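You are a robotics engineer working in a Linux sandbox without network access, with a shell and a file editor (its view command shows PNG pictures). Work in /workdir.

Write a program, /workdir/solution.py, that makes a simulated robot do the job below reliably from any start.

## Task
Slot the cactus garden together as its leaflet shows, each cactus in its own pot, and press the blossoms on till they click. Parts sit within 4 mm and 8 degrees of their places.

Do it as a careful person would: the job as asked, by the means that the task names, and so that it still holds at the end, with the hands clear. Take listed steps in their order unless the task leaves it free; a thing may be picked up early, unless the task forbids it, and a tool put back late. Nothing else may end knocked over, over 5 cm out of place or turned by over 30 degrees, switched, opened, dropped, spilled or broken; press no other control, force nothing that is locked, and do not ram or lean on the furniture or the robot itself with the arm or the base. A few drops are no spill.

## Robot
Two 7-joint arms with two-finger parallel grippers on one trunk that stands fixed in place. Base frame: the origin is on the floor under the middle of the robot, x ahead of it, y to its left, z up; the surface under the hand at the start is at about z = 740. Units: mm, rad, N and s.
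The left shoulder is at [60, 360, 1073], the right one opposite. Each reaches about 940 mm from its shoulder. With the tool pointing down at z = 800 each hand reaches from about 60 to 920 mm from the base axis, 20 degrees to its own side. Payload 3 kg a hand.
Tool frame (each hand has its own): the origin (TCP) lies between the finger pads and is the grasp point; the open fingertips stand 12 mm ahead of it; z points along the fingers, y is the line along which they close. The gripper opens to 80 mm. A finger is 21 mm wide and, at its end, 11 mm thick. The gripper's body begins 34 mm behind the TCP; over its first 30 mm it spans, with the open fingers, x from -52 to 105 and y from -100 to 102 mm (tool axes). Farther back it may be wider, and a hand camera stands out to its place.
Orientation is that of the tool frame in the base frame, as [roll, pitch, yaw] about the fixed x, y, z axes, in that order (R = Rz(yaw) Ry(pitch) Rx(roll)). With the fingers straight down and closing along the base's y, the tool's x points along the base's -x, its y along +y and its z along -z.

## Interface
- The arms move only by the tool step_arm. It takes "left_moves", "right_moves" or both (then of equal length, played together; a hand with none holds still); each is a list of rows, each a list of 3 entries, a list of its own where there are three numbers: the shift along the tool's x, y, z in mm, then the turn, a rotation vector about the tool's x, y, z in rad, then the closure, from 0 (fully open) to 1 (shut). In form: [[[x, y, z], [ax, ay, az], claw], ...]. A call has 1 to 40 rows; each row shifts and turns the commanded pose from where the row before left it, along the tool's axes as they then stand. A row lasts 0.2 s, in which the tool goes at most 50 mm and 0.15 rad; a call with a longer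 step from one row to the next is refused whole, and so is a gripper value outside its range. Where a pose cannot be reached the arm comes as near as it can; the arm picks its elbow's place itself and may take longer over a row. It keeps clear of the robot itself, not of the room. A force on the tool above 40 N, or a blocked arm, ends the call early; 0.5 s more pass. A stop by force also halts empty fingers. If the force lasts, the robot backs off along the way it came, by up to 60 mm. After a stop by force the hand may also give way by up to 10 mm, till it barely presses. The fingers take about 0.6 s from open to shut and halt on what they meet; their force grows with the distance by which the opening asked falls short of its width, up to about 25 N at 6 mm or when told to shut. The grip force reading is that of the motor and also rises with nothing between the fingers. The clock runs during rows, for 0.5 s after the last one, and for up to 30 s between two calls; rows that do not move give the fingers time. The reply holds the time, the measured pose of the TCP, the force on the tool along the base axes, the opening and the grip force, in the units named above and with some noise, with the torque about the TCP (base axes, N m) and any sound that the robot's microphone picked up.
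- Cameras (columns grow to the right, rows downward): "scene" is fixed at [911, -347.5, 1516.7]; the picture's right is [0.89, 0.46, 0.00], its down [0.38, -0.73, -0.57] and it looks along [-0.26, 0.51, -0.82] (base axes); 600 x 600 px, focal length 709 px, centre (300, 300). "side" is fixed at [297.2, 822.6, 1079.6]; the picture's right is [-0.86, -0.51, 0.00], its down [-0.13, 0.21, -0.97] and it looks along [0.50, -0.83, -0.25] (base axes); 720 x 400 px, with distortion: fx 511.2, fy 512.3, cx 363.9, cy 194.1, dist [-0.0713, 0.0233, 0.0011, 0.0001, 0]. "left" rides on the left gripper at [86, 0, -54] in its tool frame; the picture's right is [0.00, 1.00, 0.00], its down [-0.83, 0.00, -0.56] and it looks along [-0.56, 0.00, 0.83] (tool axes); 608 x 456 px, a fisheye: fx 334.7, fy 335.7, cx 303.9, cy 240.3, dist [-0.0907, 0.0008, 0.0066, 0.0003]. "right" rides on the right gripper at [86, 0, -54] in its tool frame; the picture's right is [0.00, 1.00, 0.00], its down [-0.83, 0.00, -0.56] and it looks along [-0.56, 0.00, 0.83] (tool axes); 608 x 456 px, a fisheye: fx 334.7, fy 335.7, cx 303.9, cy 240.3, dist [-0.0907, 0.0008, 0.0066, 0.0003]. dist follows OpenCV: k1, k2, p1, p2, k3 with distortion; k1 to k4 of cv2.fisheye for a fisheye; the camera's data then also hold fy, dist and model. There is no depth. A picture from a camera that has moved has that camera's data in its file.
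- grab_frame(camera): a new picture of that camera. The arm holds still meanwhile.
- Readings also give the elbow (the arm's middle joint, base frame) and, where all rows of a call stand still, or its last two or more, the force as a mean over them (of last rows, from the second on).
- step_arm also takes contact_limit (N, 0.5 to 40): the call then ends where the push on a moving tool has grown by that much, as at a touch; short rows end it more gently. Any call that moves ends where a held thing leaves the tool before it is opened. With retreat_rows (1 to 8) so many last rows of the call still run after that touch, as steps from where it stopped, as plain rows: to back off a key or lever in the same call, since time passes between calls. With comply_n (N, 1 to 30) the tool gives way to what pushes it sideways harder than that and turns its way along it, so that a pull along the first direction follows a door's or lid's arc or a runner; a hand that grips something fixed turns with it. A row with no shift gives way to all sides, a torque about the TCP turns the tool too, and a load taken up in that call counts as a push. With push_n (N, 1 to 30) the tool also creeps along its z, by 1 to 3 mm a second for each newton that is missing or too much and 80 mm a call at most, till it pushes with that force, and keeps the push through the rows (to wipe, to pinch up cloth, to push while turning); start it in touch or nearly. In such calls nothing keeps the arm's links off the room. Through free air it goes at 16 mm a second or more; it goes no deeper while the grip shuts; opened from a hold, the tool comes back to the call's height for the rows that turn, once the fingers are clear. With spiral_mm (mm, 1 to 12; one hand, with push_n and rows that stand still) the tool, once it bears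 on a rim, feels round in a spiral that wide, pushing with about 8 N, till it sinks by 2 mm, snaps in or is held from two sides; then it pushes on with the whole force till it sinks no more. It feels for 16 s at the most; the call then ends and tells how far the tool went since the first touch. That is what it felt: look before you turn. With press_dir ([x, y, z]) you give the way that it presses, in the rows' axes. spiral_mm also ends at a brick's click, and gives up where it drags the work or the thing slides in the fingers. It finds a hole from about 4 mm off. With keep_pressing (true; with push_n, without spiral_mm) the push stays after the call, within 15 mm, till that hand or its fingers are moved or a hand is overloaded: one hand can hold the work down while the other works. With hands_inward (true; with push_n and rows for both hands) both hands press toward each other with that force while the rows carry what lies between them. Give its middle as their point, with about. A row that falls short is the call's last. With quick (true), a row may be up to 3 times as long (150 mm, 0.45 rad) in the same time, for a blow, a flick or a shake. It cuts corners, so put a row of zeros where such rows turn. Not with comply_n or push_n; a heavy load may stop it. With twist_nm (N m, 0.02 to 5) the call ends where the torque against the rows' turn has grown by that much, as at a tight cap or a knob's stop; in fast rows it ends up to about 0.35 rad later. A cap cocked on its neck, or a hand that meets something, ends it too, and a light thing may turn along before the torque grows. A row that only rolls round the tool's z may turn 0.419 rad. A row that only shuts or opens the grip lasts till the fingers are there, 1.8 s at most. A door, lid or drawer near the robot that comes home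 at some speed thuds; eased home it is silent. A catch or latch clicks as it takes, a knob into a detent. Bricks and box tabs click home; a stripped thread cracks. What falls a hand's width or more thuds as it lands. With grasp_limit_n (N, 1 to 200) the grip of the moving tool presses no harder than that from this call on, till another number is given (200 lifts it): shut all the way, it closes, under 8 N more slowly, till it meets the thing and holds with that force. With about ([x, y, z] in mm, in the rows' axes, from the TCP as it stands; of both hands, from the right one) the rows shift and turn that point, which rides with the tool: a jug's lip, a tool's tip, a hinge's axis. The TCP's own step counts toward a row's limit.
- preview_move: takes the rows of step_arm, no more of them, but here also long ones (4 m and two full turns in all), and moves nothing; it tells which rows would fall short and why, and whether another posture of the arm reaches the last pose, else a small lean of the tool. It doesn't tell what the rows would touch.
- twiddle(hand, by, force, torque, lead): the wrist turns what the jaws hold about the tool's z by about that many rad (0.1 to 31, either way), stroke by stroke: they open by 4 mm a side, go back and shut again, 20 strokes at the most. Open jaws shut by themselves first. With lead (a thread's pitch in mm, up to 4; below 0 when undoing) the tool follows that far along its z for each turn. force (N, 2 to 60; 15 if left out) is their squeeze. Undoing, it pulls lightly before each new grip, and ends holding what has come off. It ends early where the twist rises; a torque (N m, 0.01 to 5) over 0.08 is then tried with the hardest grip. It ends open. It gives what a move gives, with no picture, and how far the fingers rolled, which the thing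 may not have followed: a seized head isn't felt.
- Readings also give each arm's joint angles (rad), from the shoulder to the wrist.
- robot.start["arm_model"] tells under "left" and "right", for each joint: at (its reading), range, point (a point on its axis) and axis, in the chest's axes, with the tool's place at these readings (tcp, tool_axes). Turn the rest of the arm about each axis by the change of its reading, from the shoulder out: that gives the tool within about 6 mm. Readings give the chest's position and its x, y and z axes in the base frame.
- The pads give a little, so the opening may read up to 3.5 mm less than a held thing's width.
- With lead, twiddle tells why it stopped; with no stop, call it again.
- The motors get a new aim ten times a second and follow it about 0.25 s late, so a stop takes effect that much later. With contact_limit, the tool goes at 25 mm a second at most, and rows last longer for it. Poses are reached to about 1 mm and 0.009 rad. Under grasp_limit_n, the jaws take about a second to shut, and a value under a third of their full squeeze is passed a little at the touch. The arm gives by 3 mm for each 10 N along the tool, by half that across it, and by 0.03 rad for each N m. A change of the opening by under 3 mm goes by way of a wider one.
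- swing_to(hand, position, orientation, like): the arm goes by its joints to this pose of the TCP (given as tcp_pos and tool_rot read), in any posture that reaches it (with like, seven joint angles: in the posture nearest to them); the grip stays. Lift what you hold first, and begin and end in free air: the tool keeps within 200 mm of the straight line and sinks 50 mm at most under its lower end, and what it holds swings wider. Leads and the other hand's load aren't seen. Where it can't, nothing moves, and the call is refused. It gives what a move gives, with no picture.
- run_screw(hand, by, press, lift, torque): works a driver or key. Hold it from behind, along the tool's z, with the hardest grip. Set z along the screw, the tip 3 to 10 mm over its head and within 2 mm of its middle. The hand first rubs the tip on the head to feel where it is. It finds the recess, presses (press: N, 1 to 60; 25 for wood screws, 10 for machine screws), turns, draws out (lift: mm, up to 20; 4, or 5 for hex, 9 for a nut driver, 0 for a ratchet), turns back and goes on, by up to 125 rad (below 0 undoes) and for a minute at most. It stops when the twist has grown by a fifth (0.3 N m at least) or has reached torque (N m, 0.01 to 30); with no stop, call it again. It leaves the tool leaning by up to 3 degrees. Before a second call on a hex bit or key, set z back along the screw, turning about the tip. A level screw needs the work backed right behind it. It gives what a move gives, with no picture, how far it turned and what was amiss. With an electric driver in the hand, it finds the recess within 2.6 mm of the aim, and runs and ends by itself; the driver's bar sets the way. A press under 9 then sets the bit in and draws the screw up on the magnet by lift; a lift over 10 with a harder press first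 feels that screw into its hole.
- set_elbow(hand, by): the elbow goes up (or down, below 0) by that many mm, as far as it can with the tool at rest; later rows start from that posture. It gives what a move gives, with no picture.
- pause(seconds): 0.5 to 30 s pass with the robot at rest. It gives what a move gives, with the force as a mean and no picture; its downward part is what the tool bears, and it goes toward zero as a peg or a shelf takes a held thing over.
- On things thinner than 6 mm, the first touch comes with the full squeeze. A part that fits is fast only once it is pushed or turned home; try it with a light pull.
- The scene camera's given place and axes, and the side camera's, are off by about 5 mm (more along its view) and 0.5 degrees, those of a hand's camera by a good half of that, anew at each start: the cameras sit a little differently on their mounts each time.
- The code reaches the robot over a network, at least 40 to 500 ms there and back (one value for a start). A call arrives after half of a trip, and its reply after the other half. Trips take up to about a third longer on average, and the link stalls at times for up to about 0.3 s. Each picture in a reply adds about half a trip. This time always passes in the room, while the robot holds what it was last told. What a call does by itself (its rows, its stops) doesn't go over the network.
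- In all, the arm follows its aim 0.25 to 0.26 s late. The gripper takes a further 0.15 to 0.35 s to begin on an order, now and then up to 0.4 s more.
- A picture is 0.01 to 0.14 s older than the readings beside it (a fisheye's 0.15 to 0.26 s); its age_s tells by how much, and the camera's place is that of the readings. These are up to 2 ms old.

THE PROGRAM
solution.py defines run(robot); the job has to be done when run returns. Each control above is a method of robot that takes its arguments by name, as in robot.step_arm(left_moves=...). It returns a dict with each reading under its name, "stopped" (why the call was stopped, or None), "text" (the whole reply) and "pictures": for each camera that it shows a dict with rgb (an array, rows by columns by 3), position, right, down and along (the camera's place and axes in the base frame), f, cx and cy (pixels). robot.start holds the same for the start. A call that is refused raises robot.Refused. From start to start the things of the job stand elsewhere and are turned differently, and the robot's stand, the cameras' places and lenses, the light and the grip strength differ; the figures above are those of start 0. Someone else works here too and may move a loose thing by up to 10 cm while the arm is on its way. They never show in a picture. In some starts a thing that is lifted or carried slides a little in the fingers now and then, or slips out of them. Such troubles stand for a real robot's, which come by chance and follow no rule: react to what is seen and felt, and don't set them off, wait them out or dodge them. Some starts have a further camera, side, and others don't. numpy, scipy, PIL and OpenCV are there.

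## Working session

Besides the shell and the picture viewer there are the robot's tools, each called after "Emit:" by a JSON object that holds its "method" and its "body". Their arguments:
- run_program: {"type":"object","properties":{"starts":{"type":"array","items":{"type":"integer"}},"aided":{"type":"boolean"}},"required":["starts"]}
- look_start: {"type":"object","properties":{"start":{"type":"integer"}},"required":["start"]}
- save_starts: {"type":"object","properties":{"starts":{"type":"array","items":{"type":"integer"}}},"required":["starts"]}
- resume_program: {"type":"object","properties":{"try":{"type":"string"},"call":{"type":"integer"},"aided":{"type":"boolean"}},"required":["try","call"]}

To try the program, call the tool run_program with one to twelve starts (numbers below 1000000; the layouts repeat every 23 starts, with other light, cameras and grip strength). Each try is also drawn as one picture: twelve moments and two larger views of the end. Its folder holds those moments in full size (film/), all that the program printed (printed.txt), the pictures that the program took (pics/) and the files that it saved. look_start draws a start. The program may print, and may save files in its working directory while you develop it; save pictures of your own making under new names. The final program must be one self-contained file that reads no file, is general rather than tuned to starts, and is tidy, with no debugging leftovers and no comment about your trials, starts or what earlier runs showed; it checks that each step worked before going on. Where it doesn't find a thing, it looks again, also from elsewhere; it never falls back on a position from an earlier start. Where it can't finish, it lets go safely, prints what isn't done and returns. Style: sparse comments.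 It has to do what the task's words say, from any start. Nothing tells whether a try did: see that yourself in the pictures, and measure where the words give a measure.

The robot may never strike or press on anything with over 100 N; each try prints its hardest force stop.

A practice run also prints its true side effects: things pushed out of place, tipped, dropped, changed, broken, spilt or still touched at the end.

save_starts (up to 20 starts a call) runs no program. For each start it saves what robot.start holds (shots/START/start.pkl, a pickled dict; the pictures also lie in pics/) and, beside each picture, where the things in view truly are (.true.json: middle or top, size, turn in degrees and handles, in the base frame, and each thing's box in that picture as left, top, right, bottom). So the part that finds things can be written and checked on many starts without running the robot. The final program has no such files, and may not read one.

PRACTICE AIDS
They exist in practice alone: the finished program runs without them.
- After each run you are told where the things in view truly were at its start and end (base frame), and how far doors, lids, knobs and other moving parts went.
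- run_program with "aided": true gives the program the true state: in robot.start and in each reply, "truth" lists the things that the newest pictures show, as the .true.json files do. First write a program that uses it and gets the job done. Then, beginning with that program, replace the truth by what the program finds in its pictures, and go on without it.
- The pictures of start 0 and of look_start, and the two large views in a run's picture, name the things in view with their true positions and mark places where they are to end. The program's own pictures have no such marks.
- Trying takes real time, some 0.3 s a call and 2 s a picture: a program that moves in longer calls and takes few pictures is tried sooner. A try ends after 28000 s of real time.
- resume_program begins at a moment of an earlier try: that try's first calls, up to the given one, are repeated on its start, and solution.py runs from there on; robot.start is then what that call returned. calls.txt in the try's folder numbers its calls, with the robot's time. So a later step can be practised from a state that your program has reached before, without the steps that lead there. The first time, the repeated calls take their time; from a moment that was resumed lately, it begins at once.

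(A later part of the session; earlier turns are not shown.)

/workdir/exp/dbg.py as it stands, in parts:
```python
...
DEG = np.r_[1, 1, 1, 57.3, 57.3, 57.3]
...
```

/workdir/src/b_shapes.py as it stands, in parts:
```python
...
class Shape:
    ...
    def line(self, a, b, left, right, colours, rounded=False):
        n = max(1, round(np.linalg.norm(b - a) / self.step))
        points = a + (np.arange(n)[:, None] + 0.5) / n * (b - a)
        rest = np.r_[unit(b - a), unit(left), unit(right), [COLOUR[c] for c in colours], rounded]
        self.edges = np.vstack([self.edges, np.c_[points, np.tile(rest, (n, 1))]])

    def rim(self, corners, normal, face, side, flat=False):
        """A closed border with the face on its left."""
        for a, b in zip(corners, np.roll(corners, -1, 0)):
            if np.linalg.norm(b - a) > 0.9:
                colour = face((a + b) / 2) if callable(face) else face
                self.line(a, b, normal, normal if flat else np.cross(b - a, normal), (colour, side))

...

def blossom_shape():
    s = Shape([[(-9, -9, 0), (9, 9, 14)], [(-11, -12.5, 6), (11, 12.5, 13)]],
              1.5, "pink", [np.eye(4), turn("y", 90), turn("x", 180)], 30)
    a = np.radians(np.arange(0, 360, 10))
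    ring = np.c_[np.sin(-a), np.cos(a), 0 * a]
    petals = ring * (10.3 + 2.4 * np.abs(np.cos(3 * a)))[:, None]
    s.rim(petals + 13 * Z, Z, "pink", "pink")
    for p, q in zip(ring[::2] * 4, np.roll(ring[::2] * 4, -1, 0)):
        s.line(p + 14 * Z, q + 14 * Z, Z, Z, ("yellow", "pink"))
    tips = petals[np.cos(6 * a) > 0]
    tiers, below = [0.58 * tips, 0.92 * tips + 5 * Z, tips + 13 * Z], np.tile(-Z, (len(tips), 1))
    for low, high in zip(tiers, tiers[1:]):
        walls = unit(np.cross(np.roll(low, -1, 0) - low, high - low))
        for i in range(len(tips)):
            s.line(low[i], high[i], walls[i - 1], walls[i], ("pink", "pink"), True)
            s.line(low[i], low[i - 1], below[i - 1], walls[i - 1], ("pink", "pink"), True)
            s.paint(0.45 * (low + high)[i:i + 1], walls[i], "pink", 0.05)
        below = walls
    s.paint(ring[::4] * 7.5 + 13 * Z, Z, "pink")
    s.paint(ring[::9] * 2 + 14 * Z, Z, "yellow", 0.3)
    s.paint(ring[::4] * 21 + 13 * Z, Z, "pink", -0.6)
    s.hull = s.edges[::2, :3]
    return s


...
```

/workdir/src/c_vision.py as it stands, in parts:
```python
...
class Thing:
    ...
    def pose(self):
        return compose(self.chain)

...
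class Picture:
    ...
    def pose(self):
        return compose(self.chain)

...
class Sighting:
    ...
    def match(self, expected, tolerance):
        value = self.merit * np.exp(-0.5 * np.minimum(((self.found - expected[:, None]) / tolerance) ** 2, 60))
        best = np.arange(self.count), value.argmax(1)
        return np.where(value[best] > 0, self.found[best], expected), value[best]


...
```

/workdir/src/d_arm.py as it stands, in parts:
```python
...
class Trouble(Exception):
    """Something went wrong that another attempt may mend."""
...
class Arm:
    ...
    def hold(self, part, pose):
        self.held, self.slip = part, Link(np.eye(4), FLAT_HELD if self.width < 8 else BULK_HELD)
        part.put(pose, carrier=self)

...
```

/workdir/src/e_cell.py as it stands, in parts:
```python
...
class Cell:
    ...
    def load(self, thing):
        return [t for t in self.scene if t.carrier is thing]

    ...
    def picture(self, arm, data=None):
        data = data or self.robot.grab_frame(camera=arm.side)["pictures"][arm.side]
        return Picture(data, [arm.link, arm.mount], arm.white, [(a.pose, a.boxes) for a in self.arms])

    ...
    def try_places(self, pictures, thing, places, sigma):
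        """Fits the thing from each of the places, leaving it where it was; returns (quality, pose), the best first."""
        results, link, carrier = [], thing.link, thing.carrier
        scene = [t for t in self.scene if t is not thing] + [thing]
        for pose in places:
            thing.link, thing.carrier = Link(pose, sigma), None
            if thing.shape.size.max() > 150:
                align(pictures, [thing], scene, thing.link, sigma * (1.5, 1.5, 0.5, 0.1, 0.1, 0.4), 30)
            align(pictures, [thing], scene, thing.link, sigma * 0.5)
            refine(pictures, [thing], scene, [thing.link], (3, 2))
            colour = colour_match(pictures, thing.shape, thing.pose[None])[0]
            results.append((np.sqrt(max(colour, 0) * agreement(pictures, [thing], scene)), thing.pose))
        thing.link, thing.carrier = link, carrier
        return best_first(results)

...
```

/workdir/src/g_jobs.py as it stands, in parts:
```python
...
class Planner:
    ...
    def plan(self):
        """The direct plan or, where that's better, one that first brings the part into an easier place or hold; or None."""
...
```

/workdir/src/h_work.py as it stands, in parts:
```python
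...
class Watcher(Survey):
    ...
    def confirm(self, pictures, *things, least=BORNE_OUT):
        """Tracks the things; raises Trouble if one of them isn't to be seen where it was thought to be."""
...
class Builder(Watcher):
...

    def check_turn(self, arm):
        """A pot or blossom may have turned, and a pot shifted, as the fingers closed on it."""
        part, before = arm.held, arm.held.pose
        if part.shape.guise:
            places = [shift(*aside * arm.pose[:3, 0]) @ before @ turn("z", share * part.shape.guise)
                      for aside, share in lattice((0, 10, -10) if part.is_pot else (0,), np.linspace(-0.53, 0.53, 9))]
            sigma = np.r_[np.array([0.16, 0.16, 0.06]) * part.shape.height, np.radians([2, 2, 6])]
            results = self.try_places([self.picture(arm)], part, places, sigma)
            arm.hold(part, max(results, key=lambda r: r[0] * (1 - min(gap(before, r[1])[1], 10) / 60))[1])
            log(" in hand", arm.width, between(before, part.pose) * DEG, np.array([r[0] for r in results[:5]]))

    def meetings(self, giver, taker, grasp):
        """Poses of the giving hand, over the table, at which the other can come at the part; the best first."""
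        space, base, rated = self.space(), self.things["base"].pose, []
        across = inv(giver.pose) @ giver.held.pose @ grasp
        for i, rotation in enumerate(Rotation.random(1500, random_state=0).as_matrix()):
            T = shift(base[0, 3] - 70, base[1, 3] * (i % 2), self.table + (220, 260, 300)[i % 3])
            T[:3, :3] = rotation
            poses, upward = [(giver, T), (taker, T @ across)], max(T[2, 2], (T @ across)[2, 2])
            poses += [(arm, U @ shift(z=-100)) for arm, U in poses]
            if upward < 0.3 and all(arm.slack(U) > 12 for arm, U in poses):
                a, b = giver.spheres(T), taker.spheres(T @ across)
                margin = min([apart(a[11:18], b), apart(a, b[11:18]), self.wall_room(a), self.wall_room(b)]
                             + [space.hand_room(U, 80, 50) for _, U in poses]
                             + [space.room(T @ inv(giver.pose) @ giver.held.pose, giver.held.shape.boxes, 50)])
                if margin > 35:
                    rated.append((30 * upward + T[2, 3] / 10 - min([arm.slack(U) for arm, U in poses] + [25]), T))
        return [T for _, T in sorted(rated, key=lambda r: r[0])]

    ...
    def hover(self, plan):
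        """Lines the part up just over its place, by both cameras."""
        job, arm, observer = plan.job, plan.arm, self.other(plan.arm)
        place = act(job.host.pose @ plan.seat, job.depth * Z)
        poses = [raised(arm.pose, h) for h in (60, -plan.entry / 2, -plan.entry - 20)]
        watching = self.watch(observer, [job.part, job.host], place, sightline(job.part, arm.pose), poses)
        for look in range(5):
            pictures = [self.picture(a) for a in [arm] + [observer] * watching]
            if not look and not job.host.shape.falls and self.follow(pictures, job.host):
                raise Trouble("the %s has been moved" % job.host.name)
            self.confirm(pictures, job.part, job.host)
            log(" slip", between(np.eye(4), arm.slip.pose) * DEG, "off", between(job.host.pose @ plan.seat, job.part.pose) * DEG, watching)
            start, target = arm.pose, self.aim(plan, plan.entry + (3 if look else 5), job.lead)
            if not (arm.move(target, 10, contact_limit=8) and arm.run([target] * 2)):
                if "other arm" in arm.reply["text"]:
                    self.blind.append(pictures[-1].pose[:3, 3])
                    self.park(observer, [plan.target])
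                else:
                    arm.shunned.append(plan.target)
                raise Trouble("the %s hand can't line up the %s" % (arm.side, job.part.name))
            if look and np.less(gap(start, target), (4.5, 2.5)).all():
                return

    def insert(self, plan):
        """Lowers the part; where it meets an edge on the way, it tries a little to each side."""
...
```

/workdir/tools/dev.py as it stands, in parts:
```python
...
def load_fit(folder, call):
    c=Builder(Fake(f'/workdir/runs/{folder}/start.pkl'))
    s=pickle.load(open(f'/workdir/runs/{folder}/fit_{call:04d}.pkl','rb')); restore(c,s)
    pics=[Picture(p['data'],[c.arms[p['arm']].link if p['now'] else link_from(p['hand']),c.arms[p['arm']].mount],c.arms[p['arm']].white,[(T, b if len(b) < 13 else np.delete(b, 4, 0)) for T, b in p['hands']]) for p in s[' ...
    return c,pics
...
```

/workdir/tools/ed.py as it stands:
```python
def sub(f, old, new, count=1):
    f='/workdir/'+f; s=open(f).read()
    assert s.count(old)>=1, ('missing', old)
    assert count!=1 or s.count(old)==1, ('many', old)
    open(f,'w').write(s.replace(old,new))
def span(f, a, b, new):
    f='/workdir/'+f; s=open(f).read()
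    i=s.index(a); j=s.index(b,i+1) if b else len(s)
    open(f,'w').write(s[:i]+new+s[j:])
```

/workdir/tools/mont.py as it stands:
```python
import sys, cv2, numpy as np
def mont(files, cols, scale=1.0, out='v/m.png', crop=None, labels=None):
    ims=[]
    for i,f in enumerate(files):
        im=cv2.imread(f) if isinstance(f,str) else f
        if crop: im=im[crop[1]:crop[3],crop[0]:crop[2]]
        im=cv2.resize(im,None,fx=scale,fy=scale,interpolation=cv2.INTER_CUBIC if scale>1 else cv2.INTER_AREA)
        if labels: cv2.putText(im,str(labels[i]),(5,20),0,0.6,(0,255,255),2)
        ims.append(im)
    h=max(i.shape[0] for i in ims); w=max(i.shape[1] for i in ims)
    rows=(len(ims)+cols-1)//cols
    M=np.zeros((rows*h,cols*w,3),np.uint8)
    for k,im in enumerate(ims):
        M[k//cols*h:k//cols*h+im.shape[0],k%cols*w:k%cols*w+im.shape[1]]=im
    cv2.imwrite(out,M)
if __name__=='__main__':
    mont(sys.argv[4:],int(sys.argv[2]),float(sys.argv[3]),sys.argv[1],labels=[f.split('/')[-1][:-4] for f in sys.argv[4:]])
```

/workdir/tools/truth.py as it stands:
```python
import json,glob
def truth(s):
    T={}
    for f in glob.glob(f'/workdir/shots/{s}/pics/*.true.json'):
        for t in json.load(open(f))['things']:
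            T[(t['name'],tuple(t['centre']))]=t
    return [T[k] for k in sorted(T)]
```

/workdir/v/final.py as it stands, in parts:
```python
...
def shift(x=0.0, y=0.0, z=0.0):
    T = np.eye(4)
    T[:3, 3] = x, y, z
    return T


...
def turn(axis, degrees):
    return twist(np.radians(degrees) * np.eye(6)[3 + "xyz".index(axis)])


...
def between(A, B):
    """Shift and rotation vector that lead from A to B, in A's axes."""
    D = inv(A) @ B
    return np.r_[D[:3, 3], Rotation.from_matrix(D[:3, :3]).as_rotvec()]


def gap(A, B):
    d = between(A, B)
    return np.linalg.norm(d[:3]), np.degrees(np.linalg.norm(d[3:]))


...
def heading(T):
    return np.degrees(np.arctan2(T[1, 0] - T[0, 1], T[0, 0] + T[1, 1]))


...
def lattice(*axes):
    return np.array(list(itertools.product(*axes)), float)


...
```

```bash
cd /workdir && export OMP_NUM_THREADS=1 OPENBLAS_NUM_THREADS=1 && python3 - <<'EOF'
import sys; sys.path.insert(0,'tools')
from ed import *
f='src/b_shapes.py'
sub(f,'''def blossom_shape():
''','''def blossom_shape(close=False):
    """From afar the petals' outline shows best, from close by their upper rim."""
''')
sub(f,'''    s.rim(petals + 13 * Z, Z, "pink", "pink")
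    for p, q in zip(ring[::2] * 4, np.roll(ring[::2] * 4, -1, 0)):
        s.line(p + 14 * Z, q + 14 * Z, Z, Z, ("yellow", "pink"))
''','''    s.rim(ring * (10.4 + 1.25 * np.cos(6 * a))[:, None] + 14.5 * Z if close else petals + 13 * Z, Z, "pink", "pink")
    eye = ring[::2] * 4 + (13.7 if close else 14) * Z
    for p, q in zip(eye, np.roll(eye, -1, 0)):
        s.line(p, q, Z, Z, ("yellow", "pink"))
''')
sub('src/e_cell.py','scene = [t for t in self.scene if t is not thing] + [thing]','scene = [t for t in self.scene if t.name != thing.name] + [thing]')
f='src/h_work.py'
span(f,'    def check_turn(self, arm):','    def meetings(','''    def turned_pose(self, arm, picture):
        """A pot or blossom may have turned, and a pot shifted, between the fingers."""
        part, before = arm.held, arm.held.pose
        places = [shift(*aside * arm.pose[:3, 0]) @ before @ turn("z", share * part.shape.guise)
                  for aside, share in lattice((0, 10, -10) if part.is_pot else (0,), np.linspace(-0.53, 0.53, 9))]
        sigma = np.r_[np.array([0.16, 0.16, 0.06]) * part.shape.height, np.radians([2, 2, 6])]
        model = part if part.is_pot else Thing(part.name, blossom_shape(close=True))
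        results = self.try_places([picture], model, places, sigma)
        log(" in hand", arm.width, between(before, max(results, key=lambda r: r[0] * (1 - min(gap(before, r[1])[1], 10) / 60))[1]) * DEG, np.array([r[0] for r in results[:5]]))
        return max(results, key=lambda r: r[0] * (1 - min(gap(before, r[1])[1], 10) / 60))[1]

    def check_turn(self, arm):
        if arm.held.shape.guise:
            arm.hold(arm.held, self.turned_pose(arm, self.picture(arm)))

    def check_petals(self, arm, picture):
        """Allows for a held blossom's turn about its stem; a large one calls for a new plan."""
        part = arm.held
        angle = np.degrees(between(part.pose, self.turned_pose(arm, picture))[5])
        if abs(angle) > 3:
            arm.hold(part, part.pose @ turn("z", angle))
        if abs(angle) > 10:
            raise Trouble("the %s has turned in the hand" % part.name)

''')
sub(f,'''            self.confirm(pictures, job.part, job.host)
''','''            self.confirm(pictures, job.part, job.host)
            if job.clicks:
                self.check_petals(arm, pictures[0])
''')
EOF
cat > /tmp/t.py <<'EOF'
exec(open('/workdir/tools/dev.py').read())
import re,os
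log=keep=lambda *a:None
data=pickle.load(open('/tmp/byaw.pkl','rb'))[int(sys.argv[1])::2]; out=[]
for folder,calls,name,pl in data:
    if not os.path.exists(f'/workdir/runs/{folder}/moves.txt'): continue
    mv=[(int(m[1]),np.array(eval(m[2])),float(m[3])) for m in (re.match(r'(\d+) pink blossom \[(.*?)\] yaw (\S+) tilt (\S+)',l) for l in open(f'/workdir/runs/{folder}/moves.txt')) if m]
    if not mv: continue
    c,pics=load_fit(folder,calls[-1]); t=c.things[name]; arm=t.carrier; arm.held=t
    later=[m for m in mv if calls[-1]<m[0]<calls[-1]+25 and np.linalg.norm(m[1][:2]-t.pose[:2,3])<10]
    if not later: continue
    err=lambda:(heading(t.pose)-later[0][2]+30)%60-30
    e0=err(); tr=''
    try: c.check_petals(arm,pics[0])
    except Trouble: tr='T'
    out.append((e0,err()))
    if abs(e0)>3 or abs(err())>3: print(folder,name,'before %.1f after %.1f'%out[-1],tr)
o=np.abs(out); print(len(o),'>5:',(o>5).sum(0),'>8:',(o>8).sum(0))
EOF
python3 /tmp/t.py 0 & python3 /tmp/t.py 1; wait
```

```text
028_start3 blossom 1 before 6.3 after 3.0 
028_start4 blossom 0 before -3.5 after -3.5 
029_start18 blossom 1 before -3.6 after -3.6 
029_start2 blossom 2 before 3.9 after -0.7 
029_start20 blossom 1 before 6.5 after 6.5 
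030_start23 blossom 1 before -5.4 after -2.3 
030_start24 blossom 0 before 3.7 after 0.5 
030_start26 blossom 1 before 5.7 after 0.6 
030_start37 blossom 0 before -4.6 after -0.8 
030_start37 blossom 2 before 19.3 after 0.2 T
034_start31 blossom 0 before -5.1 after -5.1 
036_start40 blossom 0 before -20.6 after -3.0 T
036_start41 blossom 0 before 18.2 after -0.2 T
036_start43 blossom 0 before 5.4 after 5.4 
038_start102 blossom 0 before -8.7 after -8.7 
038_start105 blossom 0 before -3.7 after -3.7 
039_start61 blossom 0 before 6.1 after 1.5 
039_start61 blossom 2 before 25.4 after 0.7 T
55 >5: [12  4] >8: [5 1]
028_start3 blossom 0 before 18.4 after 1.1 T
028_start4 blossom 1 before -12.9 after -1.3 T
028_start6 blossom 0 before -1.8 after -7.3 
029_start13 blossom 0 before -3.9 after -0.7 
029_start18 blossom 0 before 4.3 after 1.3 
029_start20 blossom 0 before 6.4 after 6.4 
030_start26 blossom 0 before 19.1 after 0.7 T
030_start30 blossom 0 before 4.3 after 4.3 
032_start25 blossom 1 before -7.1 after -2.0 
032_start33 blossom 0 before -7.1 after -1.4 
036_start39 blossom 0 before -4.7 after -4.7 
036_start42 blossom 0 before -5.5 after -5.5 
036_start45 blossom 2 before 6.5 after 0.5 
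039_start56 blossom 1 before -10.0 after -3.4 
039_start61 blossom 1 before 23.0 after 1.1 T
54 >5: [10  3] >8: [5 0]
```

```bash
cd /workdir && export OMP_NUM_THREADS=1 OPENBLAS_NUM_THREADS=1 && cat > /tmp/t.py <<'EOF'
exec(open('/workdir/tools/dev.py').read())
import re,os
log=keep=lambda *a:None
data=pickle.load(open('/tmp/byaw.pkl','rb'))[int(sys.argv[1])::2]; out=[]
for folder,calls,name,pl in data:
    if not os.path.exists(f'/workdir/runs/{folder}/moves.txt'): continue
    mv=[(int(m[1]),np.array(eval(m[2])),float(m[3])) for m in (re.match(r'(\d+) pink blossom \[(.*?)\] yaw (\S+) tilt (\S+)',l) for l in open(f'/workdir/runs/{folder}/moves.txt')) if m]
    if not mv: continue
    c,pics=load_fit(folder,calls[-1]); t=c.things[name]; arm=t.carrier; arm.held=t
    later=[m for m in mv if calls[-1]<m[0]<calls[-1]+25 and np.linalg.norm(m[1][:2]-t.pose[:2,3])<10]
    if not later: continue
    tp=c.try_places; got=[]
    c.try_places=lambda *a:got.append(tp(*a)) or got[-1]
    c.turned_pose(arm,pics[0])
    out.append((folder,(heading(t.pose)-later[0][2]+30)%60-30,np.array([(q,gap(t.pose,T)[1],between(t.pose,T)[5]*57.3) for q,T in got[0]])))
pickle.dump(out,open('/tmp/yr%s.pkl'%sys.argv[1],'wb'))
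EOF
python3 /tmp/t.py 0 & python3 /tmp/t.py 1; wait; cat > /tmp/u.py <<'EOF'
import pickle,numpy as np
np.set_printoptions(precision=2,suppress=True,linewidth=200)
D=pickle.load(open('/tmp/yr0.pkl','rb'))+pickle.load(open('/tmp/yr1.pkl','rb'))
def ev(name,f,th):
    e=[];n=0
    for folder,e0,r in D:
        a=f(r); n+=abs(a)>th; e.append(abs(e0+(a if abs(a)>th else 0)))
    e=np.array(e); print(name,th,'adopted',n,'>4',(e>4).sum(),'>6',(e>6).sum(),'>8',(e>8).sum(),np.sort(e)[-5:])
for th in (2,3):
    ev('cur',lambda r:r[np.argmax(r[:,0]*(1-np.minimum(r[:,1],10)/60)),2],th)
    ev('none',lambda r:r[0,2],th)
    ev('weak',lambda r:r[np.argmax(r[:,0]*(1-np.minimum(r[:,1],10)/200)),2],th)
    ev('quad',lambda r:r[np.argmax(r[:,0]*(1-np.minimum(r[:,1],15)**2/1500)),2],th)
    ev('med5',lambda r:np.median(r[:5,2]),th)
    ev('medgood',lambda r:np.median(r[r[:,0]>0.93*r[0,0],2]),th)
for folder,e0,r in D:
    a=np.median(r[r[:,0]>0.93*r[0,0],2])
    if abs(e0+a)>4: print(folder,round(e0,1),r[:,0],r[:,2].round())
EOF
python3 /tmp/u.py
```

```text
cur 2 adopted 31 >4 7 >6 3 >8 0 [5.08 5.47 6.17 6.35 7.3 ]
none 2 adopted 40 >4 4 >6 2 >8 1 [2.96 5.08 5.47 7.89 9.55]
weak 2 adopted 36 >4 4 >6 2 >8 1 [3.64 5.08 5.47 7.89 9.55]
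quad 2 adopted 37 >4 3 >6 1 >8 0 [2.96 3.02 5.08 5.47 7.3 ]
med5 2 adopted 39 >4 6 >6 3 >8 2 [5.08 5.47 6.32 8.19 9.52]
medgood 2 adopted 38 >4 3 >6 1 >8 0 [2.07 2.38 5.08 5.47 7.78]
cur 3 adopted 22 >4 9 >6 4 >8 1 [5.47 6.35 6.47 7.3  8.7 ]
none 3 adopted 31 >4 5 >6 2 >8 1 [4.32 5.08 5.47 7.89 9.55]
weak 3 adopted 28 >4 5 >6 2 >8 1 [4.32 5.08 5.47 7.89 9.55]
quad 3 adopted 27 >4 4 >6 1 >8 0 [3.75 4.32 5.08 5.47 7.3 ]
med5 3 adopted 33 >4 6 >6 3 >8 2 [5.08 5.47 6.32 8.19 9.52]
medgood 3 adopted 31 >4 3 >6 1 >8 0 [3.47 3.64 5.08 5.47 7.78]
034_start31 -5.1 [0.5  0.49 0.49 0.49 0.49 0.49 0.49 0.48 0.48] [-1.  0. -0. -1.  1.  1.  1.  4. -5.]
028_start6 -1.8 [0.44 0.44 0.44 0.43 0.43 0.43 0.43 0.43 0.35] [-6. -7. -6. -7. -6. -6. -5. -6. 10.]
036_start42 -5.5 [0.38 0.38 0.38 0.38 0.38 0.38 0.38 0.32 0.3 ] [ 1.  2.  1.  2.  1.  0.  0. 11. -9.]
```

```bash
cd /workdir && export OMP_NUM_THREADS=1 OPENBLAS_NUM_THREADS=1 && python3 - <<'EOF'
import sys; sys.path.insert(0,'tools')
from ed import *
f='src/h_work.py'
span(f,'''        results = self.try_places([picture], model, places, sigma)''','    def check_turn(','''        results = self.try_places([picture], model, places, sigma)
        angles = np.array([gap(before, pose)[1] for _, pose in results])
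        doubts = angles.clip(0, 10) / 60 if part.is_pot else angles.clip(0, 15) ** 2 / 1500
        best = np.argmax([quality for quality, _ in results] * (1 - doubts))
        log(" in hand", arm.width, between(before, results[best][1]) * DEG, np.array([r[0] for r in results[:5]]))
        return results[best][1]

''')
EOF
sed -i 's/^    tp=c.try_places.*$//; s/^    c.try_places=lambda.*$//; s/^    c.turned_pose(arm,pics\[0\])/    e0=(heading(t.pose)-later[0][2]+30)%60-30\n    with contextlib.suppress(Trouble): c.check_petals(arm,pics[0])/; s/^    out.append.*/    out.append((e0,(heading(t.pose)-later[0][2]+30)%60-30))/; s/^pickle.dump.*/o=np.abs(out); print(len(o),(o>5).sum(0),(o>8).sum(0),o.max(0))/' /tmp/t.py; python3 /tmp/t.py 0 & python3 /tmp/t.py 1; wait; python3 tools/final.py && cp solution.py bak/final_d.py && cp -r src bak/src_042 && grep -n "def turned_pose" -A 28 solution.py
```

```text
54 [10  2] [5 0] [22.95  7.3 ]
55 [12  1] [5 0] [25.43  5.08]
2388 lines; longest 128
unused globals set()
unused attrs set()
2074:    def turned_pose(self, arm, picture):
2075-        """A pot or blossom may have turned, and a pot shifted, between the fingers."""
2076-        part, before = arm.held, arm.held.pose
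2077-        places = [shift(*aside * arm.pose[:3, 0]) @ before @ turn("z", share * part.shape.guise)
2078-                  for aside, share in lattice((0, 10, -10) if part.is_pot else (0,), np.linspace(-0.53, 0.53, 9))]
2079-        sigma = np.r_[np.array([0.16, 0.16, 0.06]) * part.shape.height, np.radians([2, 2, 6])]
2080-        model = part if part.is_pot else Thing(part.name, blossom_shape(close=True))
2081-        results = self.try_places([picture], model, places, sigma)
2082-        angles = np.array([gap(before, pose)[1] for _, pose in results])
2083-        doubts = angles.clip(0, 10) / 60 if part.is_pot else angles.clip(0, 15) ** 2 / 1500
2084-        best = np.argmax([quality for quality, _ in results] * (1 - doubts))
2085-        return results[best][1]
2086-
2087-    def check_turn(self, arm):
2088-        if arm.held.shape.guise:
2089-            arm.hold(arm.held, self.turned_pose(arm, self.picture(arm)))
2090-
2091-    def check_petals(self, arm, picture):
2092-        """Allows for a held blossom's turn about its stem; a large one calls for a new plan."""
2093-        part = arm.held
2094-        angle = np.degrees(between(part.pose, self.turned_pose(arm, picture))[5])
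2095-        if abs(angle) > 3:
2096-            arm.hold(part, part.pose @ turn("z", angle))
2097-        if abs(angle) > 10:
2098-            raise Trouble("the %s has turned in the hand" % part.name)
2099-
2100-    def meetings(self, giver, taker, grasp):
2101-        """Poses of the giving hand, over the table, at which the other can come at the part; the best first."""
2102-        space, base, rated = self.space(), self.things["base"].pose, []
```

```bash
cd /workdir && ls && cmp solution.py bak/final_d.py && echo same && wc -l solution.py && ls runs 2>/dev/null | tail -5
```

```text
bak
exp
pics
runs
shots
solution.py
src
start0
tools
v
same
2386 solution.py
041_start125
041_start126
041_start127
041_start128
041_start129
```

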